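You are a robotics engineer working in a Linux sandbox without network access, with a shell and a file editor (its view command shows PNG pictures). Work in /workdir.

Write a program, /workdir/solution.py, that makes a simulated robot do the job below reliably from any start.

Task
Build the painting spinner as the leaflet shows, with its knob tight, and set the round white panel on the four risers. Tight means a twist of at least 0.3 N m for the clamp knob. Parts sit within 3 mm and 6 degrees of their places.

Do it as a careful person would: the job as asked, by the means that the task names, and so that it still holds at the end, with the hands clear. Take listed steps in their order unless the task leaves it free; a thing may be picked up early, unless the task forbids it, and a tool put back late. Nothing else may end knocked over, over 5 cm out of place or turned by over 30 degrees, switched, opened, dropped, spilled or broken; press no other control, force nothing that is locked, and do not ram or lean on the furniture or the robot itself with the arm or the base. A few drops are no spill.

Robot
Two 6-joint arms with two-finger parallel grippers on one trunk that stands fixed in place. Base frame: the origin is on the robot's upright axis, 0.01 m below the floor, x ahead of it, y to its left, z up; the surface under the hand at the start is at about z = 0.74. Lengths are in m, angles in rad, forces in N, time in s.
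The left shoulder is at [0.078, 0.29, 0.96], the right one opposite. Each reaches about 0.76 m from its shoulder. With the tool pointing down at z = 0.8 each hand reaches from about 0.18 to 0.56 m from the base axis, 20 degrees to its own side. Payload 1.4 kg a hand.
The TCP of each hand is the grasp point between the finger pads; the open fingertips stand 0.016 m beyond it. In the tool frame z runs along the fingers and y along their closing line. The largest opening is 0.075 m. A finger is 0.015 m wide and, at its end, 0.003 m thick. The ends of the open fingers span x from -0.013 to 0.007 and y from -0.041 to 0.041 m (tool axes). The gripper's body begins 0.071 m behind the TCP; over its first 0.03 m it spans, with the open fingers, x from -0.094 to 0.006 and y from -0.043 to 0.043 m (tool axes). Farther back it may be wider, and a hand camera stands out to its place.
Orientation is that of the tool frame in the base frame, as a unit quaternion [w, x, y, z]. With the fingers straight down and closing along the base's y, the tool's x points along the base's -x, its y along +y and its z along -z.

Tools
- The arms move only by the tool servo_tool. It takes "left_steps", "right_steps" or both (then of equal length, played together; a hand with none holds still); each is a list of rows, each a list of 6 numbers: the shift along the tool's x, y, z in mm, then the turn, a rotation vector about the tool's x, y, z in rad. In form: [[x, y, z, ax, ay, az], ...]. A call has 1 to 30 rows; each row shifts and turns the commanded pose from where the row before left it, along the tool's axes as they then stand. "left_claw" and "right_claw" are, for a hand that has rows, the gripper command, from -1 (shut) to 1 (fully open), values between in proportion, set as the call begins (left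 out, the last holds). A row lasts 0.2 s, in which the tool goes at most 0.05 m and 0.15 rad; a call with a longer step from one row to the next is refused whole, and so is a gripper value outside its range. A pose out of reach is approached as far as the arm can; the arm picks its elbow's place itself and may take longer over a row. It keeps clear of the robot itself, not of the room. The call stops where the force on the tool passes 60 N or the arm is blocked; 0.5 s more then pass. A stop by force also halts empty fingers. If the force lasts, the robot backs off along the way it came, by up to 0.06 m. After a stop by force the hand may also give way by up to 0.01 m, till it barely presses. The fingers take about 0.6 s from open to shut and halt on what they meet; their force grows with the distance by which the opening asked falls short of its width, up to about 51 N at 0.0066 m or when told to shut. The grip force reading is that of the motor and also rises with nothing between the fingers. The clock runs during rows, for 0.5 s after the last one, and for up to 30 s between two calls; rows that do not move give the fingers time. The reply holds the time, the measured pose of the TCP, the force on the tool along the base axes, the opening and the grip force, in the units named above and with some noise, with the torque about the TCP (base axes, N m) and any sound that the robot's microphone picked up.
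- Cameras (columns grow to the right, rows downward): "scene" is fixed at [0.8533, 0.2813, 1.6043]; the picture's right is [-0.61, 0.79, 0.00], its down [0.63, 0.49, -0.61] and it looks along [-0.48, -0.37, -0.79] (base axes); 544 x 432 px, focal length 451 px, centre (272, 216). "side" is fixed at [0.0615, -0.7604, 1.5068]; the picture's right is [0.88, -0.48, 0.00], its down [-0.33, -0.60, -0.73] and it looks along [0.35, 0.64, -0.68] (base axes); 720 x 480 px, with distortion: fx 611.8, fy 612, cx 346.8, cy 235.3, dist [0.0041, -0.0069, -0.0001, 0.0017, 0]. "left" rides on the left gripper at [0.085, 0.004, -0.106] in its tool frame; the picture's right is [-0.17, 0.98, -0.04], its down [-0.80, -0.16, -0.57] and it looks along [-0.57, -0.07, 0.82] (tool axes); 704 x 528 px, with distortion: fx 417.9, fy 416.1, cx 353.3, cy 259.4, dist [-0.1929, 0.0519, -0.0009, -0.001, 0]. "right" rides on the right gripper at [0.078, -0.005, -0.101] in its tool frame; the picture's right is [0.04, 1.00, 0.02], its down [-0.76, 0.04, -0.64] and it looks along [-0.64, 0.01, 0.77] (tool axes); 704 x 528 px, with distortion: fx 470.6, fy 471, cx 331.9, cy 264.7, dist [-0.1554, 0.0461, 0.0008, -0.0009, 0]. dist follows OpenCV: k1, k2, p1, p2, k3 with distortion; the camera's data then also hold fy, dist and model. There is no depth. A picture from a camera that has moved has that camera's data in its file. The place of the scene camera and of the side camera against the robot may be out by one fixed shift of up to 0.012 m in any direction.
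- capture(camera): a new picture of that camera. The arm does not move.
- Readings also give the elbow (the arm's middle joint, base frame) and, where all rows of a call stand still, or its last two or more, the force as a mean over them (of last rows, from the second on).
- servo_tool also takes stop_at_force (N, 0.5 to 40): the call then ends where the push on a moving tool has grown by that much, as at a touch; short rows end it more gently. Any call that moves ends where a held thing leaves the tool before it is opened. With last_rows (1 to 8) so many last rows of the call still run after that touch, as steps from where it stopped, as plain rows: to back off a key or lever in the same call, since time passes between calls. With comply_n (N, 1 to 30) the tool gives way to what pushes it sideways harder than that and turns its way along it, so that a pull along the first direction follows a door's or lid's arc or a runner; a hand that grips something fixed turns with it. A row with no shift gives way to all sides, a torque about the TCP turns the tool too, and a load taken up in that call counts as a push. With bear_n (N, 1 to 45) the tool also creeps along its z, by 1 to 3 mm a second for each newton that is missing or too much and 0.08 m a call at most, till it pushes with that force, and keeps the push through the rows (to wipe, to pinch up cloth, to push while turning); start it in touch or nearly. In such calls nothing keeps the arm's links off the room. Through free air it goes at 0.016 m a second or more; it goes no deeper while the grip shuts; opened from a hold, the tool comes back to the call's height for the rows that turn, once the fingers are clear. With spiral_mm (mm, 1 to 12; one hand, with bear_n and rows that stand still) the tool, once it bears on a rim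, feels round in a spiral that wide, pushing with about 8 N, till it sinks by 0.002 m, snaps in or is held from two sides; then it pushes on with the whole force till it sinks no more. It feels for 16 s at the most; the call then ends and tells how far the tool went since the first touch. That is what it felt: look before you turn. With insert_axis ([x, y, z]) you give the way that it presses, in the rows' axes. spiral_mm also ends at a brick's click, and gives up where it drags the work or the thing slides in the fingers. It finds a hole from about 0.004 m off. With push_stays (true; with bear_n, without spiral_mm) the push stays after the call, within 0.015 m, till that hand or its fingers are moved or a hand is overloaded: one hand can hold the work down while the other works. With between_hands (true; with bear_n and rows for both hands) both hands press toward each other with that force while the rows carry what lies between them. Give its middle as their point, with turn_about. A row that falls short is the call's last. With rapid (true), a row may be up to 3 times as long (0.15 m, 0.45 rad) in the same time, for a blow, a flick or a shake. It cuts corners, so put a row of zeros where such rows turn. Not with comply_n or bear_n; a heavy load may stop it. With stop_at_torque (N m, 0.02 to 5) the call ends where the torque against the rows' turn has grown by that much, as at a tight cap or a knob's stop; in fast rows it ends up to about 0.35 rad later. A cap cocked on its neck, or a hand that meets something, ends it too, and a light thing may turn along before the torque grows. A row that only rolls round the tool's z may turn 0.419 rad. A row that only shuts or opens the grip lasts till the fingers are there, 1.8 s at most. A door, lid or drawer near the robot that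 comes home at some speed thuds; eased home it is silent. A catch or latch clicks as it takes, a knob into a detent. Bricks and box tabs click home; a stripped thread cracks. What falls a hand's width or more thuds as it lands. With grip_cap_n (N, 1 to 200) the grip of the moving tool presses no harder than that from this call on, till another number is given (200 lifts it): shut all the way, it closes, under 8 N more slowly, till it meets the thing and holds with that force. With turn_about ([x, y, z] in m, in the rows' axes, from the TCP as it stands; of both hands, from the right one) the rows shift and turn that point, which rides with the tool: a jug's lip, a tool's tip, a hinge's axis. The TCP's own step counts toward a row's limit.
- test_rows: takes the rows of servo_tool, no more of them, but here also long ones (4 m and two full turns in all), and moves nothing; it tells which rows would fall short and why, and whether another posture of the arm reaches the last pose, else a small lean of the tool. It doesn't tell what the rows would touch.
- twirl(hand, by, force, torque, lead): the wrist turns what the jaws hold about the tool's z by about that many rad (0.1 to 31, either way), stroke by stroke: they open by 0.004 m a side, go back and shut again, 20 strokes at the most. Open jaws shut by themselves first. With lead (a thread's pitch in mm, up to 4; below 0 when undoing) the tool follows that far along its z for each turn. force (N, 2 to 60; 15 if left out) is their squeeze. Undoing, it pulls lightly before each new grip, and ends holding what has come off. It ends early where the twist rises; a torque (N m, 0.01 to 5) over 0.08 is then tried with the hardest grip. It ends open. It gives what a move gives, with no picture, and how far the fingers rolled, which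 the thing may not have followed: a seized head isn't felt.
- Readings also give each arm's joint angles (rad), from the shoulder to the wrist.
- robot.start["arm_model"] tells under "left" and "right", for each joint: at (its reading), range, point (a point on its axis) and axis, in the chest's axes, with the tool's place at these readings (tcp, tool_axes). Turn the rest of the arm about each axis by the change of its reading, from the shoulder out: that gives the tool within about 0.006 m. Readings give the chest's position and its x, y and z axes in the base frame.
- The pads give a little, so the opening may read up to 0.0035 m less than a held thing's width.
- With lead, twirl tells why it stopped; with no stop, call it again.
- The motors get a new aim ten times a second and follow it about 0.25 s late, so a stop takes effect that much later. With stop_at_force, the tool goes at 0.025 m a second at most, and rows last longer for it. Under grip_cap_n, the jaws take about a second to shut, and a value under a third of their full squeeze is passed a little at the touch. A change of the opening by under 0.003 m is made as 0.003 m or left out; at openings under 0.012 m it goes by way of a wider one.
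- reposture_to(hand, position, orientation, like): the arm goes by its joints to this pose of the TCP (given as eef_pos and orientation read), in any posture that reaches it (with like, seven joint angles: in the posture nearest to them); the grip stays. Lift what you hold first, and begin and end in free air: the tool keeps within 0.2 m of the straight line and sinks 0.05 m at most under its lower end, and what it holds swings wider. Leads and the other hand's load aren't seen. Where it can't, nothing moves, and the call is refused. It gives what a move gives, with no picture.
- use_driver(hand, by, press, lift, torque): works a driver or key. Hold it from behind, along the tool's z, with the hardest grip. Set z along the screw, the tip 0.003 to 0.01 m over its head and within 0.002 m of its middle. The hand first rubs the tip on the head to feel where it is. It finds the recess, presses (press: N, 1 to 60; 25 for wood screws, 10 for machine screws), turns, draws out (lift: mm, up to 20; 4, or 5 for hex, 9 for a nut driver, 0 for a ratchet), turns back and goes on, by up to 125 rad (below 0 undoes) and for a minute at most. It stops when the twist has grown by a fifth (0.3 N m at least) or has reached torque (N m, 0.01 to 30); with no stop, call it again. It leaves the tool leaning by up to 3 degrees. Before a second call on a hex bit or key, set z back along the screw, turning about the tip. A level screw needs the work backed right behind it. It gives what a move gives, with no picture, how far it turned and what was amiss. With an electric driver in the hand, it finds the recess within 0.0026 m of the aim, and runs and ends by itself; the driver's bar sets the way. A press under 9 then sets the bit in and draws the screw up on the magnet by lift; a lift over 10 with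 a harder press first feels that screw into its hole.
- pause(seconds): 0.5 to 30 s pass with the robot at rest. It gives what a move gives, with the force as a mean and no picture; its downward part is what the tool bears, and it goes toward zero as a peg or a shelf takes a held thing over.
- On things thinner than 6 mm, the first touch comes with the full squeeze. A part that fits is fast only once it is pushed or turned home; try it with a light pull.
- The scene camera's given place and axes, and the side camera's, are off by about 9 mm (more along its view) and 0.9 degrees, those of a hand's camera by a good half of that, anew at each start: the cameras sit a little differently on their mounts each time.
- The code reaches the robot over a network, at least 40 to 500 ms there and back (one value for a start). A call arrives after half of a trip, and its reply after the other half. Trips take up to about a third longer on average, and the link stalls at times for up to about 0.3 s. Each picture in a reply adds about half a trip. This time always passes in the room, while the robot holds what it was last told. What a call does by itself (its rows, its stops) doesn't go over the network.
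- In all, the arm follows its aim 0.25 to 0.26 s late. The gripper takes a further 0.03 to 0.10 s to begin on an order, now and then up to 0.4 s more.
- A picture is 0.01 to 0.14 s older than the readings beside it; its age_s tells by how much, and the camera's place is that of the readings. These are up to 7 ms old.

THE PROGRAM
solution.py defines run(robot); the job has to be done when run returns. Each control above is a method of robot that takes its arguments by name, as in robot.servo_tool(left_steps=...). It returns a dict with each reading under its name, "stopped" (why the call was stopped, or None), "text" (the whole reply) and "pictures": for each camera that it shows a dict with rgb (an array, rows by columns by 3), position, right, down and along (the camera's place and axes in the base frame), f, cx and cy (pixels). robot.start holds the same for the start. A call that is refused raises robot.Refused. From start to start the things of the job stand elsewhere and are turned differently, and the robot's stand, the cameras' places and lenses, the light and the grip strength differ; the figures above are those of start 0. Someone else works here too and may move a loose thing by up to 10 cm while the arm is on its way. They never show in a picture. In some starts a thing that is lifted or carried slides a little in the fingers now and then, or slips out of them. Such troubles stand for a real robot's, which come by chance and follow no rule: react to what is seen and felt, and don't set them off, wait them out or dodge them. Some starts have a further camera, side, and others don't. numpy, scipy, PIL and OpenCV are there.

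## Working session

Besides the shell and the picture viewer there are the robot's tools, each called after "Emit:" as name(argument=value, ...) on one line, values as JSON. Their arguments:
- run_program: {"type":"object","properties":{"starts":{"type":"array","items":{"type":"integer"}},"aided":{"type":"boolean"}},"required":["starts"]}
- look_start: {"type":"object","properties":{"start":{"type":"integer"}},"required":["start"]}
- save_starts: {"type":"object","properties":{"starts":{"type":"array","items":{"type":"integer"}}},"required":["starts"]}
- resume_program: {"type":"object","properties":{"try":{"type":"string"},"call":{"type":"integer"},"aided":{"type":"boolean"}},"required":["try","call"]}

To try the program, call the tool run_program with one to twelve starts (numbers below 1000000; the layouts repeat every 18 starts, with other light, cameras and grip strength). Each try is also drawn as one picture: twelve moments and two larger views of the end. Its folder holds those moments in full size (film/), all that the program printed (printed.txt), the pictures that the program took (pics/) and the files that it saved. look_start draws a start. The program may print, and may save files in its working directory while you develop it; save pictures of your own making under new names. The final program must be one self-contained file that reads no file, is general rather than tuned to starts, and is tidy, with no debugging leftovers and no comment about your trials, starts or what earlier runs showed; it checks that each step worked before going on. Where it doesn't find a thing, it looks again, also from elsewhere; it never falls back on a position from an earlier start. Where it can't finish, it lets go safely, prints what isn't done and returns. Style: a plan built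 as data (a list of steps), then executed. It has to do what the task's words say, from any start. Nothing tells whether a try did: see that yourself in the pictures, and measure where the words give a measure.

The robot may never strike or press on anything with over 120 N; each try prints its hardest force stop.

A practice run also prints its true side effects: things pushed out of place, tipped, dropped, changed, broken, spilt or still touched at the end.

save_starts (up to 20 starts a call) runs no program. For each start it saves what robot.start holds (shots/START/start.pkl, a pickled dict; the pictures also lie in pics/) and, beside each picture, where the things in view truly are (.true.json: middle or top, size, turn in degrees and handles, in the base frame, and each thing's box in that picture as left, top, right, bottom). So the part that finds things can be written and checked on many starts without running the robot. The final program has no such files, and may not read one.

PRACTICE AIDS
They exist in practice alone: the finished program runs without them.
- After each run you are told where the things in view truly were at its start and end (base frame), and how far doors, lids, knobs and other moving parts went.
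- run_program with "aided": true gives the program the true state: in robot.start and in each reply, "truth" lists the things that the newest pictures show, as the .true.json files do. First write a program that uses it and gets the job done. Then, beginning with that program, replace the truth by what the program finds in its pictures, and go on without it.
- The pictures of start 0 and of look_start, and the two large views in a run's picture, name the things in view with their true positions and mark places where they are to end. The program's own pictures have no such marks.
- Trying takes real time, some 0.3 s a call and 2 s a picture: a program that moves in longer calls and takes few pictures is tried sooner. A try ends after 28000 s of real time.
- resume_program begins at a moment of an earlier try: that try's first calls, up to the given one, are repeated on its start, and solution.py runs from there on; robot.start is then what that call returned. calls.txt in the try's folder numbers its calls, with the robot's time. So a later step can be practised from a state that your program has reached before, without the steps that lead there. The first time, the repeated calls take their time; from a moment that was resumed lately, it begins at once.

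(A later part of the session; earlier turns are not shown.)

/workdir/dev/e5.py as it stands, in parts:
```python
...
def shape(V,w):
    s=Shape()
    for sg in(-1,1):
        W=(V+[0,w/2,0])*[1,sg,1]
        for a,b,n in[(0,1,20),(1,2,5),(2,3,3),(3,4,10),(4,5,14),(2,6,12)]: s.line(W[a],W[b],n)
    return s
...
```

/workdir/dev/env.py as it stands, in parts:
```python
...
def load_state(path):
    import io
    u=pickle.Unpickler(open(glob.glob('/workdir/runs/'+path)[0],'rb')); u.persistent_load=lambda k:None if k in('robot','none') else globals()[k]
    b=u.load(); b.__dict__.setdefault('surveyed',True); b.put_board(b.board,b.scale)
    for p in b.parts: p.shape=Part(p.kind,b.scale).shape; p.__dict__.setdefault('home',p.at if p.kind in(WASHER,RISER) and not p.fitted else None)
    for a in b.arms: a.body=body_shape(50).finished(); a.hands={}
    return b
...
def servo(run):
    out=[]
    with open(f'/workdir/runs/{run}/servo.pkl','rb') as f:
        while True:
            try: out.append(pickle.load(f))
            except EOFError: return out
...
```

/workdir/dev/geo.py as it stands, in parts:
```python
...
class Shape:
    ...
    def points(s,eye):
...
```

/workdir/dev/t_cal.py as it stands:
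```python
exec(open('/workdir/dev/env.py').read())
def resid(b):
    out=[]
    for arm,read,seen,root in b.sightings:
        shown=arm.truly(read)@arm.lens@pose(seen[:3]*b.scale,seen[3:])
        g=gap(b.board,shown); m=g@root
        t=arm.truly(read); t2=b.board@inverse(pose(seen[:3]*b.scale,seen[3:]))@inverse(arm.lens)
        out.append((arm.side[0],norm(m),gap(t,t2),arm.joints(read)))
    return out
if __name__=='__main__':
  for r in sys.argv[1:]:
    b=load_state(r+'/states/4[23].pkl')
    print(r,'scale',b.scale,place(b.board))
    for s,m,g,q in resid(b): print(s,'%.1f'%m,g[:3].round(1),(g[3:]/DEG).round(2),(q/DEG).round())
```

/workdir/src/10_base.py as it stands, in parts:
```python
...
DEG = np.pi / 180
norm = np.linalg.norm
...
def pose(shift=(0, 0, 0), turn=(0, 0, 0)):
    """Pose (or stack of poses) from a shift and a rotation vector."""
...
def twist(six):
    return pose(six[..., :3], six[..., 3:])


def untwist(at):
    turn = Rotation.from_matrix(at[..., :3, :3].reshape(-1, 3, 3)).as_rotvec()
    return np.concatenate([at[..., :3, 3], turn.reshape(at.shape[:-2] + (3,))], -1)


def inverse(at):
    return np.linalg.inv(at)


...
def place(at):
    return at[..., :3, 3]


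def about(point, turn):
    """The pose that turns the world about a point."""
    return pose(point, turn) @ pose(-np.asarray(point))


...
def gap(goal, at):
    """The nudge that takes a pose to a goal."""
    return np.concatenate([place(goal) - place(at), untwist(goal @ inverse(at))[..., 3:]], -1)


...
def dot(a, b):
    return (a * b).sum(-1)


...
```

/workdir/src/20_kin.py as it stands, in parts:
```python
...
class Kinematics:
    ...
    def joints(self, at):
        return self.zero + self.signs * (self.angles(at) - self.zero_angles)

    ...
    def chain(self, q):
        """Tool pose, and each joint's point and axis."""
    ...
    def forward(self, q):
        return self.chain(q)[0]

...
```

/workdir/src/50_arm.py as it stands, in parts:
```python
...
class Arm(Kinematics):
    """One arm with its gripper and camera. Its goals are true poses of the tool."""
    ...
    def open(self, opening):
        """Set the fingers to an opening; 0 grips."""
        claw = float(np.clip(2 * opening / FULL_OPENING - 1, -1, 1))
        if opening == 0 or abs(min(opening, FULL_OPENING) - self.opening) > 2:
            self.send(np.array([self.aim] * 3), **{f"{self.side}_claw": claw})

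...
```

```bash
cd /workdir && cat > /tmp/c2.py <<'EOF'
__name__='x'
exec(open('/workdir/dev/t_cal.py').read())
for r in sys.argv[1:]:
    b=load_state(r+'/states/4[23].pkl')
    arm=b.arms[1]
    print(r,'root',arm.root,'zero',arm.zero,'signs',arm.signs,'len',np.round(arm.lengths,1),arm.shoulder)
    print(' points',arm.points.round(1).tolist()); print(' axes',arm.axes.round(3).tolist())
    print(' lens',untwist(arm.lens).round(3))
    for a,read,seen,root in b.sightings:
        if a is arm:
            t2=b.board@inverse(pose(seen[:3]*b.scale,seen[3:]))@inverse(arm.lens)
            q=arm.joints(read)
            print('  ',(q/DEG).round(),((arm.joints(t2)-q)/DEG).round(1),gap(read,t2)[:3].round(0),(gap(read,t2)[3:]/DEG).round(1),'fk',norm(gap(arm.forward(q),read)[:3]).round(1))
EOF
OMP_NUM_THREADS=1 python /tmp/c2.py 045_start220 043_start202 045_start221
```

```text
045_start220 root [ 59.96 300.09 919.1 ] zero [0.26 0.2  1.7  1.23 1.56 0.25] signs [-1.  1.  1.  1.  1. -1.] len [264.  252.3  74. ] (np.float64(19.96246517692643), np.float64(960.0))
 points [[60.0, 300.1, 919.1], [79.3, 295.0, 960.0], [129.5, 281.9, 1218.9], [372.5, 218.2, 1196.5], [411.4, 208.1, 1122.9], [373.5, 217.8, 1087.2]]
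 axes [[0.0, 0.0, -1.0], [0.253, 0.967, 0.0], [0.253, 0.967, 0.0], [0.253, 0.967, 0.0], [0.967, -0.253, 0.01], [-0.008, 0.009, 1.0]]
 lens [  82.38    0.97 -103.1    -0.54   -0.57    1.48]
   [32. 21. 84. 64. 90. -0.] [-1.6  0.6 -1.9  6.3  0.2 -1.4] [ 10. -20.  -6.] [-2.9 -4.  -0.2] fk 0.0
   [ 29.  53.  46.  70.  83. -45.] [-0.3 -0.  -0.8  6.5  0.2 -1.1] [ 19. -15.  -3.] [-3.  -4.7  0.7] fk 0.0
   [39. 55. 42. 75. 98. 68.] [-0.1  0.4 -1.1  6.2  0.5 -0.9] [ 17. -17.  -1.] [-4.  -4.   0.7] fk 0.0
   [39. 34. 83. 38. 90. -1.] [-1.4  0.6 -1.6  6.3  0.3 -1.4] [  7. -22.   2.] [-3.9 -3.7 -0.2] fk 0.0
   [26. 35. 77. 72. 89. -1.] [-1.4  0.7 -2.4  6.2  0.3 -1.3] [  9. -16. -11.] [-2.1 -4.  -0.1] fk 0.0
   [14. 46. 62. 57. 89. -1.] [-0.9  0.4 -1.6  6.2 -0.1 -1.2] [ 18. -12.  -3.] [-1.3 -4.8  0.3] fk 0.0
   [ -9.  49.  58.  61.  83. -44.] [-0.5  1.6 -3.4  7.7 -0.4 -1.1] [20. -1. -1.] [ 1.1 -5.7  0.6] fk 0.0
   [-15.  51.  41.  81.  91. -64.] [ 0.1  1.3 -3.1  7.8 -0.7 -1.3] [21.  8. -3.] [ 2.1 -5.6  1.4] fk 0.0
   [-11.  24.  87.  64.  90.   0.] [-1.3  1.1 -2.8  6.7 -0.5 -1. ] [16. -4. -8.] [ 1.5 -4.7 -0.2] fk 0.0
043_start202 root [ 60.26 300.09 919.  ] zero [0.19 0.25 1.63 1.25 1.57 0.18] signs [-1.  1.  1.  1.  1. -1.] len [264.  252.3  74. ] (np.float64(19.96496972058811), np.float64(959.9))
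 points [[60.3, 300.1, 919.0], [79.9, 296.3, 959.9], [144.8, 283.9, 1215.5], [391.8, 236.7, 1196.4], [431.2, 229.2, 1122.7], [392.7, 236.7, 1087.1]]
 axes [[0.0, 0.0, -1.0], [0.188, 0.982, 0.0], [0.188, 0.982, 0.0], [0.188, 0.982, 0.0], [0.982, -0.188, 0.009], [-0.009, -0.002, 1.0]]
 lens [  81.67   12.68 -107.7    -0.5    -0.49    1.64]
   [29. 23. 81. 65. 89. -3.] [-1.8  0.2 -1.2  6.2 -0.5 -1.9] [ 13. -20.  -5.] [-2.2 -4.6  0.2] fk 0.0
   [37. 51. 51. 71. 98. 65.] [-1.  -0.6  0.8  4.8 -0.1 -1.5] [ 14. -21.  -1.] [-3.1 -4.1  0.5] fk 0.0
   [38. 35. 80. 39. 91. -3.] [-1.8  0.3 -1.   6.3 -0.6 -2. ] [  8. -25.   3.] [-3.5 -4.3  0.2] fk 0.0
   [25. 37. 75. 72. 90. -2.] [-1.8  0.5 -1.9  6.2 -0.4 -1.9] [ 11. -18. -10.] [-1.4 -4.7 -0. ] fk 0.0
   [13. 48. 58. 59. 90. -1.] [-0.9 -0.2 -0.3  5.8 -0.9 -1.7] [ 21. -11.  -2.] [-0.7 -5.3  0.9] fk 0.0
   [-10.  52.  51.  63.  84. -44.] [-0.1  2.5 -4.8  9.  -0.6 -1.4] [21.  3.  1.] [ 1.5 -6.4  1.3] fk 0.1
   [ -1.  26.  93.  61.  98. -55.] [-1.1  1.6 -3.6  7.7  0.1 -0.8] [15. -7. -9.] [ 0.1 -5.9 -0.3] fk 0.0
   [-15.  54.  36.  82.  91. -64.] [ 0.8  0.3 -0.5  6.2 -0.4 -1. ] [21. 13.  1.] [ 1.8 -5.8  1.8] fk 0.0
   [-13.  25.  86.  65.  92.  -2.] [-1.5  0.4 -1.5  6.  -1.1 -1.4] [20. -3. -7.] [ 2.1 -4.5 -0. ] fk 0.0
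045_start221 root [ 60. 300. 919.] zero [ 0.08 -0.02  1.75  1.41  1.57  0.08] signs [-1.  1.  1.  1.  1. -1.] len [264.  252.2  74. ] (np.float64(19.964217991196158), np.float64(959.9))
 points [[60.0, 300.0, 919.0], [79.9, 298.4, 959.9], [73.6, 298.9, 1223.8], [324.0, 278.6, 1245.8], [363.6, 275.4, 1171.9], [324.3, 278.4, 1136.5]]
 axes [[0.0, 0.0, -1.0], [0.081, 0.997, 0.0], [0.081, 0.997, 0.0], [0.081, 0.997, 0.0], [0.997, -0.081, 0.003], [-0.003, 0.006, 1.0]]
 lens [ 78.63   2.29 -96.41  -0.52  -0.58   1.64]
   [28. 18. 85. 67. 90. -1.] [-1.3 -0.1 -0.   1.4 -3.1 -3.7] [ 4. -4. -1.] [ 1.7 -2.2  2.8] fk 0.0
   [ 25.  54.  41.  76.  86. -44.] [-1.1  1.6 -3.5  3.8 -3.  -3.5] [ 2. -3. -2.] [ 1.7 -2.4  2.8] fk 0.0
   [ 38.  52.  46.  78. 102.  72.] [-1.2  0.3 -0.3  1.5 -3.  -3.5] [ 5. -6.  0.] [ 1.  -3.4  2.4] fk 0.0
   [37. 32. 83. 43. 93.  3.] [-1.1  0.2 -0.2  1.7 -3.3 -3.6] [ 4. -5.  2.] [ 0.4 -2.5  3.4] fk 0.0
   [24. 37. 73. 79. 93.  2.] [-1.2  1.2 -2.3  2.6 -3.2 -3.5] [ 1. -1. -4.] [ 2.8 -2.9  1.8] fk 0.0
   [12. 42. 66. 61. 93.  3.] [-0.9  0.  -0.5  1.7 -3.2 -3.4] [ 5. -2. -2.] [ 2.2 -1.8  3. ] fk 0.0
   [-12.  43.  64.  64.  86. -43.] [-0.9  1.  -2.9  3.5 -3.  -3.2] [ 2. -0. -5.] [ 2.7 -0.7  2.6] fk 0.0
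   [ -0.  21.  97.  67. 101. -52.] [-1.1  0.3 -1.2  2.  -3.3 -3.1] [ 2.  2. -1.] [ 3.6 -1.6  1.7] fk 0.0
   [-17.  43.  55.  81.  94. -63.] [-0.9  1.5 -3.7  3.6 -3.5 -3.2] [-0.  2. -3.] [ 3.7 -0.4  2.4] fk 0.0
   [-11.  19.  92.  69.  93.   2.] [-1.1  0.  -1.   1.8 -3.3 -3.2] [ 3.  2. -5.] [ 3.4 -0.2  2.2] fk 0.0
```

View /workdir/runs/045_start220/film/01_39s.png

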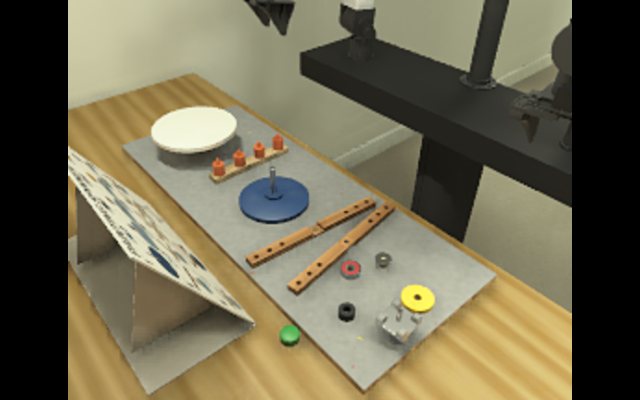

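```bash
cd /workdir && cat > /tmp/c3.py <<'EOF'
__name__='x'
exec(open('/workdir/dev/t_cal.py').read())
import matplotlib; matplotlib.use('Agg'); import matplotlib.pyplot as plt
EOF
python -c "import matplotlib" 2>&1; cat > /tmp/c3.py <<'EOF'
__name__='x'
exec(open('/workdir/dev/t_cal.py').read())
for r in sys.argv[1:]:
    last=max(int(os.path.basename(f)[:-4]) for f in glob.glob(f'/workdir/runs/{r}/states/*.pkl'))
    b=load_state(f'{r}/states/{last}.pkl')
    arm=b.arms[1]; rows=[]
    for a,read,seen,root in b.sightings:
        if a is arm:
            t2=b.board@inverse(pose(seen[:3]*b.scale,seen[3:]))@inverse(arm.lens)
            q=arm.joints(read); w=np.linalg.eigvalsh(root@root.T)[0]
            rows.append(np.r_[norm((place(read)-arm.root)[:2]),place(read)[2],q/DEG,(arm.joints(t2)-q)/DEG,w])
    rows=np.array(rows); rows=rows[rows[:,-1]>.05]; print(r,len(rows))
    for x in rows[np.argsort(rows[:,0])]: print(x[:8].round().astype(int).tolist(),x[8:].round(1).tolist())
EOF
OMP_NUM_THREADS=1 python /tmp/c3.py 045_start220
```

```text
Traceback (most recent call last):
  File "<string>", line 1, in <module>
    import matplotlib
ModuleNotFoundError: No module named 'matplotlib'
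045_start220 20
[360, 901, 26, 35, 77, 72, 89, -1] [-1.4, 0.7, -2.4, 6.2, 0.3, -1.3, 0.5]
[363, 899, 26, 36, 77, 72, 90, 1] [-1.3, 1.5, -4.0, 7.6, 0.2, -1.1, 0.4]
[368, 954, 32, 21, 84, 64, 90, 0] [-1.6, 0.6, -1.9, 6.3, 0.2, -1.4, 0.9]
[373, 997, 23, 29, 63, 83, 89, -1] [-1.5, 1.8, -4.4, 7.6, 0.0, -1.3, 0.6]
[385, 972, 8, 21, 81, 68, 82, -54] [-1.5, 0.3, -1.4, 5.8, -0.2, -1.1, 0.2]
[451, 1032, 40, 29, 57, 69, 90, 1] [-1.3, 1.8, -3.7, 7.6, 0.4, -1.2, 0.1]
[451, 1032, 40, 29, 57, 69, 90, 1] [-1.3, 1.7, -3.6, 7.5, 0.4, -1.2, 0.2]
[451, 1032, 40, 29, 57, 69, 90, 1] [-1.4, 1.8, -3.8, 7.6, 0.3, -1.2, 0.2]
[451, 1032, 40, 29, 57, 69, 90, 1] [-1.3, 1.8, -3.7, 7.5, 0.3, -1.2, 0.1]
[456, 1047, 12, 33, 47, 81, 63, -64] [-0.6, -0.4, -0.2, 5.7, 0.1, -0.9, 0.1]
[456, 1047, 12, 33, 47, 81, 63, -64] [-0.7, 0.2, -1.4, 6.4, 0.0, -1.0, 0.1]
[468, 884, 40, 33, 85, 37, 91, 2] [-0.9, 2.3, -5.3, 8.9, -0.0, -0.9, 0.1]
[469, 888, 15, 52, 50, 73, 90, -40] [-0.4, 0.9, -2.8, 7.4, -0.3, -1.2, 0.3]
[475, 886, 39, 34, 83, 38, 90, -1] [-1.4, 0.6, -1.6, 6.3, 0.3, -1.4, 1.7]
[482, 886, 14, 46, 62, 57, 89, -1] [-0.9, 0.4, -1.6, 6.2, -0.1, -1.2, 0.3]
[482, 935, -15, 51, 41, 81, 91, -64] [0.1, 1.3, -3.1, 7.8, -0.7, -1.3, 0.1]
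[492, 880, -9, 49, 58, 61, 83, -44] [-0.5, 1.6, -3.4, 7.7, -0.4, -1.1, 0.5]
[502, 901, 29, 53, 46, 70, 83, -45] [-0.3, -0.0, -0.8, 6.5, 0.2, -1.1, 1.6]
[503, 898, 29, 52, 47, 68, 84, -45] [-0.7, 2.2, -4.7, 9.0, -0.4, -1.4, 0.2]
[504, 898, 39, 55, 42, 75, 98, 68] [-0.1, 0.4, -1.1, 6.2, 0.5, -0.9, 1.7]
```

```bash
cd /workdir && cat > /tmp/c4.py <<'EOF'
__name__='x'
exec(open('/workdir/dev/t_cal.py').read())
from scipy.optimize import least_squares
from itertools import combinations
def truly(self, read, errors, X_):
    q = self.joints(read)
    tool, points, axes = self.chain(q)
    ends = np.concatenate([points[..., 1:, :], place(tool)[..., None, :]], -2)
    levers = ((points + ends) / 2)[..., None, :, :] - points[..., :, None, :]
    loads = np.triu(np.ones((6, 6))) * self.LINK_WEIGHTS / 1000
    torques = dot(np.cross((levers * loads[..., None]).sum(-2), -Z), axes)
    qq=q + errors[:6] + errors[6:12] * torques + (q-q.mean(0))@X_[:36].reshape(6,6).T + (torques-torques.mean(0))@X_[36:72].reshape(6,6).T*.3
    total=np.eye(4)
    turns = about(self.points, self.axes * (qq - self.zero)[..., None])
    for i in range(6):
        e=X_[72+6*i:78+6*i]*[300,300,300,1,1,1]
        total=total@pose(self.points[i])@twist(e)@pose(-self.points[i])@turns[...,i,:,:]
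    bent=total@self.tool
    return (pose(self.root) @ twist(errors[..., 12:18]) @ pose(-self.root) @ bent @ inverse(tool) @ read @ twist(errors[..., 18:]))
names=[f'j{i+1}~q{j+1}' for i in range(6) for j in range(6)]+[f'j{i+1}~t{j+1}' for i in range(6) for j in range(6)]+[f'link{i+1}{c}' for i in range(6) for c in('x','y','z','rx','ry','rz')]
for r in sys.argv[1:]:
    last=max(int(os.path.basename(f)[:-4]) for f in glob.glob(f'/workdir/runs/{r}/states/*.pkl'))
    b=load_state(f'{r}/states/{last}.pkl')
    for arm in b.arms[::-1]:
        own=[s[1:] for s in b.sightings if s[0] is arm]; read,seen,root=map(np.array,zip(*own))
        sizes=Arm.ERROR_SIZE*2
        def f(v):
            shown=truly(arm,read,v[:24]*sizes,v[24:]*.05)@arm.lens@pose(seen[:,:3]*b.scale,seen[:,3:])
            return np.r_[np.einsum('ni,nij->nj',gap(b.board,shown),root).ravel()]
        v=np.r_[arm.errors/sizes,np.zeros(108)]
        f0=f(v); J=np.array([(f(v+1e-4*e)-f0)/1e-4 for e in np.eye(len(v))]).T
        def cost(ix):
            ix=list(range(24))+[24+i for i in ix]; A=np.vstack([J[:,ix],np.eye(len(ix))]); y=-np.r_[f0,v[ix]]
            x=np.linalg.lstsq(A,y,rcond=None)[0]; return ((A@x-y)**2).sum(),x[24:]*.05
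        c=[cost([i]) for i in range(108)]; o=np.argsort([x[0] for x in c])[:5]
        print(r,arm.side,len(own),'base %.0f'%cost([])[0],'all %.0f'%cost(range(108))[0],'links %.0f'%cost(range(72,108))[0],[(names[i],int(c[i][0]),float(c[i][1].round(3)[0])) for i in o])
EOF
OMP_NUM_THREADS=1 python /tmp/c4.py 045_start220 043_start202 033_start166 045_start221 045_start222
```

```text
045_start220 left 104 base 4760 all 1218 links 2125 [('j1~q3', 3443, -0.023), ('j1~q2', 3464, 0.038), ('j1~t2', 3763, 0.014), ('link3rx', 3783, 0.031), ('link3ry', 3785, -0.118)]
045_start220 right 86 base 257 all 133 links 201 [('j2~q3', 232, 0.005), ('link4x', 233, 0.008), ('j2~q4', 234, -0.004), ('j3~q4', 235, -0.005), ('j2~t3', 237, 0.03)]
043_start202 left 57 base 940 all 230 links 624 [('j1~q3', 756, -0.008), ('j1~q2', 792, 0.012), ('link3rx', 797, 0.011), ('link3ry', 800, -0.056), ('j1~t2', 818, 0.004)]
043_start202 right 70 base 278 all 157 links 215 [('j3~q3', 234, 0.007), ('link4x', 249, 0.009), ('j4~q3', 250, 0.006), ('link4z', 253, -0.066), ('j2~q3', 259, 0.004)]
033_start166 left 77 base 2850 all 983 links 1871 [('j1~q3', 2102, -0.014), ('j1~q2', 2421, 0.016), ('j1~q4', 2457, 0.01), ('link3rx', 2512, 0.019), ('link3ry', 2514, 0.022)]
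033_start166 right 85 base 512 all 233 links 367 [('j3~q3', 458, 0.008), ('link4rz', 468, 0.005), ('j4~q3', 469, 0.008), ('j1~q3', 470, 0.003), ('j1~q4', 472, -0.003)]
045_start221 left 51 base 172 all 94 links 143 [('link6y', 162, -0.006), ('j2~q6', 165, 0.001), ('j1~q4', 166, -0.001), ('j2~q5', 166, 0.002), ('j2~q2', 166, 0.016)]
045_start221 right 72 base 380 all 246 links 327 [('j1~t3', 357, -0.006), ('j1~t4', 363, -0.008), ('j5~t3', 364, 0.009), ('j3~q1', 365, 0.005), ('link6y', 366, 0.006)]
045_start222 left 46 base 106 all 50 links 87 [('j2~q2', 99, 0.013), ('j1~q5', 101, 0.003), ('j3~q2', 102, 0.006), ('j1~q2', 102, 0.002), ('link2y', 102, 0.006)]
045_start222 right 69 base 195 all 127 links 158 [('link3ry', 179, 0.007), ('link3rx', 179, 0.004), ('link3y', 183, 0.007), ('j1~q3', 185, 0.002), ('link6y', 187, 0.004)]
```

```bash
cd /workdir && cat > /tmp/c5.py <<'EOF'
__name__='x'
exec(open('/workdir/dev/t_cal.py').read())
for r in sys.argv[1:]:
    last=max(int(os.path.basename(f)[:-4]) for f in glob.glob(f'/workdir/runs/{r}/states/*.pkl'))
    b=load_state(f'{r}/states/{last}.pkl')
    for arm in b.arms[::-1]:
        own=[s[1:] for s in b.sightings if s[0] is arm]; read,seen,root=map(np.array,zip(*own)); n=len(own)
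        sizes=Arm.ERROR_SIZE*2
        def f(v,d=np.zeros(6)):
            e=v*sizes; e[:6]+=d
            shown=arm.truly(read,e)@arm.lens@pose(seen[:,:3]*b.scale,seen[:,3:])
            return np.einsum('ni,nij->nj',gap(b.board,shown),root)
        v=arm.errors/sizes; f0=f(v); J=np.array([(f(v+1e-4*e)-f0).ravel()/1e-4 for e in np.eye(24)]).T
        out=[]
        for j in (None,0,1,2,3,4,5):
            K=np.zeros((n*6,n))
            if j is not None:
                d=(f(v,1e-5*np.eye(6)[j])-f0)/1e-5*DEG
                for i in range(n): K[6*i:6*i+6,i]=d[i]
            A=np.vstack([np.c_[J,K],np.eye(24+n)]); y=-np.r_[f0.ravel(),v,np.zeros(n)]
            x=np.linalg.lstsq(A,y,rcond=None)[0]; out.append(int(((A@x-y)**2).sum()))
            if j==0: e1=x[24:]
        print(r,arm.side,n,out,'j1 sd %.2f'%e1.std())
        if r==sys.argv[1] and arm.side=='left':
            q=arm.joints(read)/DEG
            last=None
            for i in range(n):
                if last is None or norm(q[i]-last)>3: print(i,q[i].round().astype(int).tolist(),'%.2f'%e1[i])
                last=q[i]
EOF
OMP_NUM_THREADS=1 python /tmp/c5.py 045_start220 043_start202 033_start166 045_start221
```

```text
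045_start220 left 104 [4759, 1746, 2639, 2571, 2481, 2702, 3541] j1 sd 0.72
0 [32, 21, 84, 64, 90, 0] -1.23
1 [29, 53, 46, 70, 83, -45] 0.05
2 [39, 55, 42, 75, 98, 68] 0.04
3 [39, 34, 83, 38, 90, -1] -1.15
4 [26, 35, 77, 72, 89, -1] -1.02
5 [14, 46, 62, 57, 89, -1] -0.12
6 [-9, 49, 58, 61, 83, -44] 0.64
7 [-15, 51, 41, 81, 91, -64] 1.63
8 [-11, 24, 87, 64, 90, 0] 0.15
9 [3, 55, 48, 64, 83, -43] 0.07
10 [7, 48, 60, 57, 90, 1] 0.15
11 [12, 56, 44, 67, 96, 45] 0.28
12 [3, 59, 44, 63, 84, -41] 0.86
13 [6, 55, 53, 56, 90, 1] 0.65
14 [9, 60, 42, 64, 96, 44] 1.46
15 [14, 53, 69, 34, 117, 55] 0.03
16 [41, 56, 50, 34, 95, 10] -0.55
17 [41, 55, 53, 34, 95, 10] -0.89
20 [8, 43, 89, 28, 63, -60] -0.42
21 [15, 52, 50, 73, 90, -40] 0.35
22 [16, 50, 53, 71, 90, 1] 0.15
23 [17, 52, 49, 73, 90, 42] 0.37
24 [6, 41, 97, 13, 58, -50] -0.14
25 [11, 42, 68, 57, 84, -43] -0.53
26 [16, 38, 77, 51, 89, 0] -0.74
27 [22, 43, 68, 56, 96, 45] -0.85
28 [30, 62, 55, 56, 128, 89] -0.22
29 [29, 51, 78, 33, 126, 69] -1.03
30 [6, 49, 82, 30, 53, -64] -0.48
31 [8, 54, 75, 32, 53, -66] -0.32
32 [39, 48, 70, 17, 85, -4] -0.92
33 [40, 48, 73, 12, 85, -4] -1.07
34 [7, 24, 123, -2, 101, 18] -0.07
35 [40, 56, 49, 36, 86, -3] -0.28
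37 [-7, 40, 69, 59, 83, -45] -0.20
38 [6, 42, 67, 61, 97, 47] -0.17
39 [2, 57, 39, 69, 87, -21] 0.43
40 [5, 55, 45, 65, 89, 1] 0.47
41 [7, 57, 39, 68, 94, 24] 1.05
42 [33, 20, 86, 58, 90, 1] -0.62
43 [29, 52, 47, 68, 84, -45] 0.20
44 [40, 52, 48, 71, 99, 70] -0.70
45 [40, 33, 85, 37, 91, 2] -0.55
46 [26, 36, 77, 72, 90, 1] -0.93
47 [15, 47, 59, 59, 90, 0] 0.03
48 [-9, 50, 55, 62, 83, -44] 0.83
49 [-15, 53, 38, 81, 91, -64] 1.73
50 [-11, 25, 86, 66, 91, 1] 0.11
51 [7, 38, 99, -1, 97, 9] -0.55
52 [7, 46, 88, 1, 96, 9] -0.36
53 [44, 47, 64, 24, 103, 19] -0.84
54 [43, 48, 65, 21, 103, 19] -0.82
55 [8, 21, 81, 68, 82, -54] -0.64
56 [23, 29, 63, 83, 89, -1] -0.91
57 [39, 21, 80, 69, 97, 55] -0.80
58 [12, 33, 47, 81, 63, -64] -0.41
61 [40, 29, 57, 69, 90, 1] -1.22
65 [0, 41, 92, 43, 51, -91] -0.20
66 [4, 42, 96, 34, 50, -84] -0.07
67 [37, 48, 62, 27, 72, -23] -0.96
69 [9, 56, 48, 50, 89, 0] 0.14
70 [14, 60, 40, 55, 97, 24] 0.55
71 [6, 60, 44, 51, 83, -20] 0.64
72 [9, 57, 51, 46, 89, 1] 0.46
73 [12, 60, 43, 51, 97, 23] 0.23
74 [3, 50, 51, 55, 82, -24] 0.64
75 [9, 60, 40, 53, 90, 1] 0.77
76 [15, 50, 51, 54, 98, 26] 0.72
77 [10, 59, 44, 51, 91, 2] 0.43
80 [13, 56, 67, 16, 96, 11] -1.16
81 [0, 55, 42, 65, 75, -49] 0.87
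82 [12, 47, 65, 42, 90, 1] -0.20
83 [24, 53, 44, 63, 105, 51] 0.84
84 [4, 52, 46, 57, 82, -24] 0.39
85 [10, 46, 59, 49, 89, 1] 0.22
86 [16, 52, 47, 56, 98, 25] 1.01
87 [11, 51, 49, 54, 90, 1] 0.76
89 [17, 59, 34, 62, 98, 25] 1.24
90 [16, 58, 66, 12, 110, 24] -0.05
91 [7, 59, 43, 54, 82, -22] 0.57
92 [11, 56, 49, 49, 89, 1] 0.89
93 [15, 58, 42, 54, 98, 24] 0.48
94 [10, 62, 38, 53, 90, 2] 0.63
97 [4, 58, 36, 62, 81, -23] 0.71
98 [10, 50, 51, 52, 89, 1] 0.74
99 [16, 57, 38, 60, 99, 26] 0.63
100 [10, 62, 39, 53, 90, 2] 0.76
103 [3, 62, 66, 2, 67, -21] 0.74
045_start220 right 86 [257, 167, 166, 188, 206, 197, 220] j1 sd 0.10
043_start202 left 57 [939, 277, 745, 593, 554, 630, 812] j1 sd 0.40
043_start202 right 70 [278, 178, 183, 184, 210, 193, 235] j1 sd 0.12
033_start166 left 77 [2849, 882, 2436, 2012, 1697, 1829, 2491] j1 sd 0.54
033_start166 right 85 [511, 241, 336, 327, 382, 301, 445] j1 sd 0.18
045_start221 left 51 [171, 86, 126, 128, 126, 116, 148] j1 sd 0.16
045_start221 right 72 [379, 188, 284, 286, 319, 265, 340] j1 sd 0.14
```

```bash
cd /workdir && cat src/50_arm.py && cat dev/sv.py && python - <<'EOF'
exec(open('/workdir/dev/env.py').read())
s=servo('045_start220'); print(len(s)); print({k:(v if np.size(v)<10 else np.shape(v)) for k,v in s[10].items()} if isinstance(s[10],dict) else [type(x) for x in s[10]])
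EOF
```

```text
# ---------------------------------------------------------------- arms

def eased(count):
    """Shares of a way that starts and ends softly."""
    return (1 - np.cos(np.pi * np.arange(1, count + 1) / count))[:, None] / 2


def pointing(yaw, pitch):
    """The tool's turn with its fingers down, pitched forward and then yawed."""
    yaw, pitch = np.asarray(yaw)[..., None], np.asarray(pitch)[..., None]
    return pose(turn=yaw * Z) @ pose(turn=(np.pi - pitch) * Y)


def rows_between(poses):
    return untwist(inverse(poses[:-1]) @ poses[1:])


class Arm(Kinematics):
    """One arm with its gripper and camera. Its goals are true poses of the tool."""

    def __init__(self, robot, side):
        super().__init__(robot.start, side)
        self.robot, self.side = robot, side
        self.note(robot.start)
        self.aim = self.read
        self.trim = np.zeros(6)  # what the last picture showed beyond the known errors
        self.load = self.grip = None  # the part in the fingers, and the tool's pose in its frame
        self.grip_is_bad = False
        self.lens = fit_fingers(self.picture(), self.opening, self.read)
        self.body, self.hands = body_shape(50).finished(), {}

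    @property
    def at(self):
        return nudged(self.truly(self.read), self.trim)

    def reading(self, goal):
        return self.reading_for(nudged(goal, -self.trim))

    def hand(self, opening=None):
        opening = round(self.opening if opening is None else opening)
        if opening not in self.hands:
            self.hands[opening] = hand_shape(opening)
        return self.hands[opening]

    def bones(self, q):
        """Points along the links, from the upper arm to the gripper's body."""
        tool, points, _ = self.chain(q)
        upper, fore = (np.linspace(points[..., i, :], points[..., i + 1, :], 6, axis=-2)[..., 1:, :] for i in (1, 2))
        return np.concatenate([upper, fore, points[..., 4:5, :], carry(tool, self.knuckle)], -2)

    def picture(self):
        return View(self.robot.capture(camera=self.side)["pictures"][self.side])

    def note(self, reply):
        turn = Rotation.from_quat(np.roll(reply[f"{self.side}_orientation"], -1)).as_rotvec()
        self.read = pose(np.array(reply[f"{self.side}_eef_pos"]) * 1000, turn)
        self.opening = reply[f"{self.side}_width"] * 1000
        self.force, self.moment = (np.array(reply[f"{self.side}_{name}"]) for name in ("ft_force", "moment"))
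        self.reply = reply  # dev

    def send(self, aims, **options):
        """Lead the motors through these readings."""
        for chunk in np.split(aims, range(30, len(aims), 30)):
            rows = rows_between(np.concatenate([self.aim[None], chunk])).tolist()
            reply = self.robot.servo_tool(**{f"{self.side}_steps": rows}, **options)
            self.note(reply)
            short = any("out of reach" in name for name in reply)
            self.aim = self.read if short or reply["stopped"] else chunk[-1]
            if reply["stopped"] or norm(gap(chunk[-1], self.aim) * [1, 1, 1, 100, 100, 100]) > 12:
                raise Trouble(f"the {self.side} arm stopped short: {reply['stopped'] or 'out of reach'}")

    def sweep(self, way, pace):
        """Follow a way, given as a function of its share, with at most this many mm a row."""
        rows = rows_between(way(np.vstack([[0], eased(20)])))
        longest = max(norm(rows[:, :3], axis=1).max() / pace, norm(rows[:, 3:], axis=1).max() / .135)
        self.send(way(eased(max(2, int(20 * longest) + 1))))

    def allow_for_lag(self, shares=.7):
        """In free air, take what the arm falls short of its aim as something to make up for."""
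        self.aim = nudged(self.aim, shares * gap(self.read, self.aim))

    def swing(self, goal, pace=42):
        """Go to these joint angles, or as near as the joints' ends allow."""
        start, goal = self.joints(self.aim), np.clip(goal, *(self.limits + [.02, -.02]).T)
        self.sweep(lambda share: self.forward(start + share * (goal - start)), pace)

    def push(self, goal, pace=6):
        """Go straight toward a pose, where something may be in the way."""
        start, step = self.aim, gap(self.reading(goal), self.aim)
        self.sweep(lambda share: nudged(start, share * step), pace)

    def glide(self, goal, pace=15):
        """Go straight to a pose through free air."""
        self.push(goal, pace)
        if norm(place(goal) - place(self.at)) > 14:
            self.push(self.at)
            raise Trouble(f"the {self.side} hand met something")
        self.allow_for_lag()

    def settle(self, goal, tolerance=.7, upright=.6):
        """Come closely to a pose; a miss in height counts less."""
        for _ in range(6):
            miss = gap(goal, self.at)
            if norm(miss[:3] * [1, 1, upright]) < tolerance and norm(miss[3:]) < (tolerance + .3) * DEG:
                break
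            self.glide(goal)
            if norm(self.force) > 25:
                raise Trouble(f"the {self.side} hand met something")

    def circle(self, start, middle, angle, press=0):
        """Turn from a pose about an upright axis."""
        self.sweep(lambda share: self.reading(self.pressing(about(middle, share * angle * Z) @ start, press)), 20)

    @property
    def lag(self):
        """How far the tool stays above its aim."""
        return self.read[2, 3] - self.aim[2, 3]

    def height_over(self, goal):
        return self.at[2, 3] - goal[2, 3]

    def descend(self, goal, height):
        """Come down to a height over a pose in short steps, so that the joints' friction stays the same."""
        for over in height + np.array([10, 6, 3, 0]):
            self.glide(raised(goal, over))
            if self.force[2] > 9 and self.height_over(goal) > over + 3:
                self.grip_is_bad = True
                raise Trouble(f"the {self.load.kind.name} met something too early")
        for _ in range(2):
            if norm(gap(goal, self.at)[:2]) > .7:
                self.glide(raised(goal, height))

    def sink(self, goal, height, guided=-np.inf, gently=False):
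        """Lower the tool to a height over a pose, or till it bears on something; tells whether it got there.

        Below the height from which the load is guided, the tool goes faster and gives way sideways.
        """
        aim, unloaded, aside = self.height_over(goal) - self.lag, min(self.force[2], 2), np.zeros(3)
        while self.height_over(goal) > height:
            over = self.height_over(goal)
            lag, push = over - aim, self.force[2] - unloaded
            if lag > 8 or lag > 4 and push > 7 or gently and lag > 1 and self.force[2] > 3.5:
                return False
            aim -= 2 if gently else np.clip(over - height + 1, 2.5, 10 if over < guided - 8 and lag < 3 else 3.5)
            if over < guided:
                aside[:2] += .3 * self.force[:2] * ramp(norm(self.force[:2]), 1.5, 4)
            press = min(over - aim, max(push - 2, 0) * .8) if lag > 1.5 else 0
            self.push(self.pressing(pose(aside) @ raised(goal, aim + press), press))
            trace("  sink", aim, press, gap(self.at, goal)[:3], self.force)  # dev
        return True

    def wiggle(self, middle, radius, angle=0.):
        """Feel round in widening circles, with a lighter push and turning to and fro about a point."""
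        phases = np.linspace(0, 4 * np.pi, 17)[1:, None]
        shifts = radius * np.sqrt(phases / phases[-1]) * level(phases[:, 0]) + max(self.lag - 3.5, 0) * Z
        aims = pose(shifts) @ about(middle, angle * np.sin(1.5 * phases) * Z) @ self.aim
        self.send(np.concatenate([aims, self.aim[None]]))

    def hop(self, goal, aside, highest):
        """Drag to one side, lift a little up to a height over a pose, and come down from the other side."""
        low = self.height_over(goal) - .6 * self.lag
        self.send(pose(np.outer((.7, 1.2), aside)) @ self.aim)
        for across, up in ((1.2, 5), (-1, 6), (-1, 0), (0, 0)):
            self.push(pose(across * aside + min(low + up, highest) * Z) @ goal, 4)

    def open(self, opening):
        """Set the fingers to an opening; 0 grips."""
        claw = float(np.clip(2 * opening / FULL_OPENING - 1, -1, 1))
        if opening == 0 or abs(min(opening, FULL_OPENING) - self.opening) > 2:
            self.send(np.array([self.aim] * 3), **{f"{self.side}_claw": claw})

    def holds(self, width=None):
        """Whether the shut fingers have something between them, of this width if one is given."""
        return self.opening > .7 and (width is None or -4.5 < self.opening - width < 2)

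    @property
    def load_at(self):
        return self.at @ inverse(self.grip)
exec(open('/workdir/dev/env.py').read())
for c,k,r in servo(sys.argv[1]):
    if int(sys.argv[2])<=c<=int(sys.argv[3]):
        h='left' if 'left_steps' in k else 'right'
        print(c,r['time_s'],h[0],len(k[h+'_steps']),{a[-4:]:round(x,2) for a,x in k.items() if 'steps' not in a} or '','w',r['left_width'],r['right_width'],r[h+'_grasp_force'],(np.array(r[h+'_eef_pos'])*1e3).round().astype(int),r[h+'_ft_force'])
571
[<class 'int'>, <class 'dict'>, <class 'dict'>]
```

```bash
cd /workdir && cat > /tmp/c6.py <<'EOF'
__name__='x'
exec(open('/workdir/dev/t_cal.py').read())
for r in sys.argv[1:]:
    last=max(int(os.path.basename(f)[:-4]) for f in glob.glob(f'/workdir/runs/{r}/states/*.pkl'))
    b=load_state(f'{r}/states/{last}.pkl'); S=servo(r)
    for arm in b.arms[1:]:
        h=arm.side
        own=[s[1:] for s in b.sightings if s[0] is arm]; read,seen,root=map(np.array,zip(*own)); n=len(own)
        P=np.array([x[2][h+'_eef_pos'] for x in S])*1e3
        for i in range(min(n,16)):
            k=np.argmin(norm(P-place(read[i]),axis=1)); rep=S[k][2]
            F,M=np.array(rep[h+'_ft_force']),np.array(rep[h+'_moment'])
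            q=arm.joints(read[i]); tool,pts,ax=arm.chain(q)
            tau=dot(ax,np.cross((place(tool)-pts)/1000,F)+M)
            t2=b.board@inverse(pose(seen[i,:3]*b.scale,seen[i,3:]))@inverse(arm.lens)
            print(S[k][0],'%.1f'%norm(P[k]-place(read[i])),(q/DEG).round().astype(int).tolist(),(np.array(rep[h+'_joint angles'])[[0,1,3,4,5,6]] if len(rep[h+'_joint angles'])==7 else 0)[0]/DEG//.1/10,((arm.joints(t2)-q)/DEG).round(1),F,tau.round(2))
EOF
OMP_NUM_THREADS=1 python /tmp/c6.py 045_start220 043_start202
```

```text
24 0.0 [32, 21, 84, 64, 90, 0] 31.9 [-1.6  0.6 -1.9  6.3  0.2 -1.4] [-1.3  1.   0. ] [-0.05  0.01  0.41  0.4   0.   -0.01]
26 0.0 [29, 53, 46, 70, 83, -45] 29.1 [-0.3 -0.  -0.8  6.5  0.2 -1.1] [-2.2  1.1 -1.3] [ 0.01  0.8   0.92  0.65 -0.01  0.11]
28 0.0 [39, 55, 42, 75, 98, 68] 39.3 [-0.1  0.4 -1.1  6.2  0.5 -0.9] [ 0.7 -1.  -0.3] [ 0.17  0.04 -0.21 -0.32 -0.06  0.04]
30 0.0 [39, 34, 83, 38, 90, -1] 38.9 [-1.4  0.6 -1.6  6.3  0.3 -1.4] [ 1.3 -1.4 -0.5] [ 0.11  0.05 -0.44 -0.45 -0.02  0.02]
32 0.0 [26, 35, 77, 72, 89, -1] 26.0 [-1.4  0.7 -2.4  6.2  0.3 -1.3] [-0.2 -0.7 -0.4] [ 0.24  0.13  0.04 -0.05 -0.12  0.05]
34 0.0 [14, 46, 62, 57, 89, -1] 13.5 [-0.9  0.4 -1.6  6.2 -0.1 -1.2] [-2.2 -0.1 -0.1] [ 0.3   0.19  0.56  0.51 -0.11  0.03]
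36 0.0 [-9, 49, 58, 61, 83, -44] -8.9 [-0.5  1.6 -3.4  7.7 -0.4 -1.1] [2.2 0.7 0.9] [-0.17 -0.63 -0.85 -0.6   0.07 -0.07]
40 0.0 [-15, 51, 41, 81, 91, -64] -15.2 [ 0.1  1.3 -3.1  7.8 -0.7 -1.3] [-0.9 -0.5  0.5] [ 0.04 -0.21  0.06  0.24 -0.01  0.08]
42 0.0 [-11, 24, 87, 64, 90, 0] -11.2 [-1.3  1.1 -2.8  6.7 -0.5 -1. ] [ 0.7  0.  -0.4] [ 0.08  0.08 -0.13 -0.21 -0.02 -0.02]
59 0.0 [3, 55, 48, 64, 83, -43] 2.5 [-1.3  3.9 -8.3 11.6 -0.8 -2.5] [-3.4  0.4  0.5] [-0.17  0.05  0.68  0.83  0.05  0.11]
61 0.0 [7, 48, 60, 57, 90, 1] 7.5 [-0.8  1.3 -3.2  7.4 -0.3 -1.1] [1.7 0.3 0. ] [-0.26 -0.13 -0.42 -0.39  0.08 -0.02]
63 0.0 [12, 56, 44, 67, 96, 45] 11.9 [-0.4  1.1 -2.   7.2  0.7 -1. ] [1.9 0.3 0.3] [-0.4  -0.32 -0.52 -0.48  0.17  0.05]
65 0.0 [3, 59, 44, 63, 84, -41] 3.3 [-0.8  3.4 -6.9 10.6 -1.  -2.6] [-2.4 -0.3  0.2] [ 0.21  0.11  0.48  0.54 -0.03  0.06]
67 0.0 [6, 55, 53, 56, 90, 1] 6.3 [-0.4  1.8 -3.5  7.5 -0.4 -1.1] [-0.6  0.9 -1.2] [-0.43  0.68  0.52  0.21  0.14 -0.03]
69 0.0 [9, 60, 42, 64, 96, 44] 9.2 [-0.1  1.9 -2.6  6.8 -0.3 -1.5] [ 2.9 -1.2 -0.2] [ 0.35 -0.21 -0.66 -0.73 -0.15  0.11]
72 0.0 [14, 53, 69, 34, 117, 55] 13.6 [-0.4  1.6 -4.2  8.7  0.4 -0.2] [ 2.4 -1.  -0.9] [ 0.35  0.1  -0.49 -0.51 -0.16  0.08]
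24 0.0 [29, 23, 81, 65, 89, -3] 28.9 [-1.8  0.2 -1.2  6.2 -0.5 -1.9] [-1.6  1.2 -0.9] [-0.09  0.32  0.7   0.47  0.03 -0.01]
28 0.0 [37, 51, 51, 71, 98, 65] 37.0 [-1.  -0.6  0.8  4.8 -0.1 -1.5] [ 1.1 -1.   0. ] [ 0.06 -0.07 -0.32 -0.34 -0.03  0.04]
30 0.0 [38, 35, 80, 39, 91, -3] 37.7 [-1.8  0.3 -1.   6.3 -0.6 -2. ] [ 1.5 -1.4  0.6] [ 0.1  -0.41 -0.76 -0.51 -0.03  0.  ]
32 0.0 [25, 37, 75, 72, 90, -2] 24.9 [-1.8  0.5 -1.9  6.2 -0.4 -1.9] [0.4 0.4 0.4] [-0.19 -0.17 -0.15 -0.04  0.1  -0.03]
34 0.0 [13, 48, 58, 59, 90, -1] 13.1 [-0.9 -0.2 -0.3  5.8 -0.9 -1.7] [-2.7  0.4 -0.1] [ 0.12  0.23  0.69  0.64 -0.01 -0.  ]
36 0.0 [-10, 52, 51, 63, 84, -44] -9.7 [-0.1  2.5 -4.8  9.  -0.6 -1.4] [2.2 0.6 0.9] [-0.12 -0.58 -0.76 -0.54  0.08 -0.04]
38 0.0 [-1, 26, 93, 61, 98, -55] -0.7 [-1.1  1.6 -3.6  7.7  0.1 -0.8] [ 1.2 -0.6  0. ] [ 0.28 -0.03 -0.31 -0.23 -0.15 -0.03]
40 0.0 [-15, 54, 36, 82, 91, -64] -14.9 [ 0.8  0.3 -0.5  6.2 -0.4 -1. ] [-3.3 -0.7 -1.1] [-0.23  0.54  0.82  0.75  0.02  0.14]
42 0.0 [-13, 25, 86, 65, 92, -2] -13.2 [-1.5  0.4 -1.5  6.  -1.1 -1.4] [ 1.6  0.8 -0.3] [-0.13  0.08 -0.37 -0.39  0.07 -0.03]
46 0.0 [12, 46, 85, 15, 105, 26] 11.9 [-1.3  0.3 -2.   7.1 -0.8 -1.1] [-0.4 -0.3  0.3] [ 0.19 -0.05  0.07  0.1  -0.04 -0.02]
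56 0.0 [40, 54, 54, 32, 87, -3] 40.1 [-1.4  1.2 -2.9  7.8 -0.6 -1.7] [ 0.4 -1.3  0.5] [ 0.42 -0.38 -0.45 -0.3  -0.09  0.03]
89 0.0 [40, 55, 54, 31, 87, -3] 40.1 [-1.5  1.1 -2.7  7.7 -0.9 -1.9] [-1.9  0.9 -0.8] [ 0.37  0.63  0.76  0.52 -0.07 -0.03]
95 0.0 [8, 43, 88, 28, 62, -60] 7.6 [-1.   2.6 -5.8 10.1 -0.5 -1.4] [ 1.8  0.7 -0.9] [-0.54  0.16 -0.33 -0.33  0.23 -0.08]
101 0.0 [11, 48, 85, 25, 62, -57] 10.7 [-1.1  2.  -4.6  9.2 -0.4 -1.4] [ 0.5 -0.3 -1.8] [ 0.08  0.72  0.27 -0.06  0.05 -0.03]
104 0.0 [40, 55, 52, 34, 88, -4] 40.3 [-1.4  1.2 -2.8  7.7 -0.8 -1.7] [-0.2  1.2 -0.7] [-0.47  0.51  0.5   0.31  0.1  -0.01]
122 0.0 [40, 57, 51, 33, 88, -4] 40.3 [-1.2  1.4 -2.8  7.8 -0.9 -1.8] [ 1.1 -1.3 -0.2] [ 0.14 -0.04 -0.32 -0.34 -0.   -0.  ]
```

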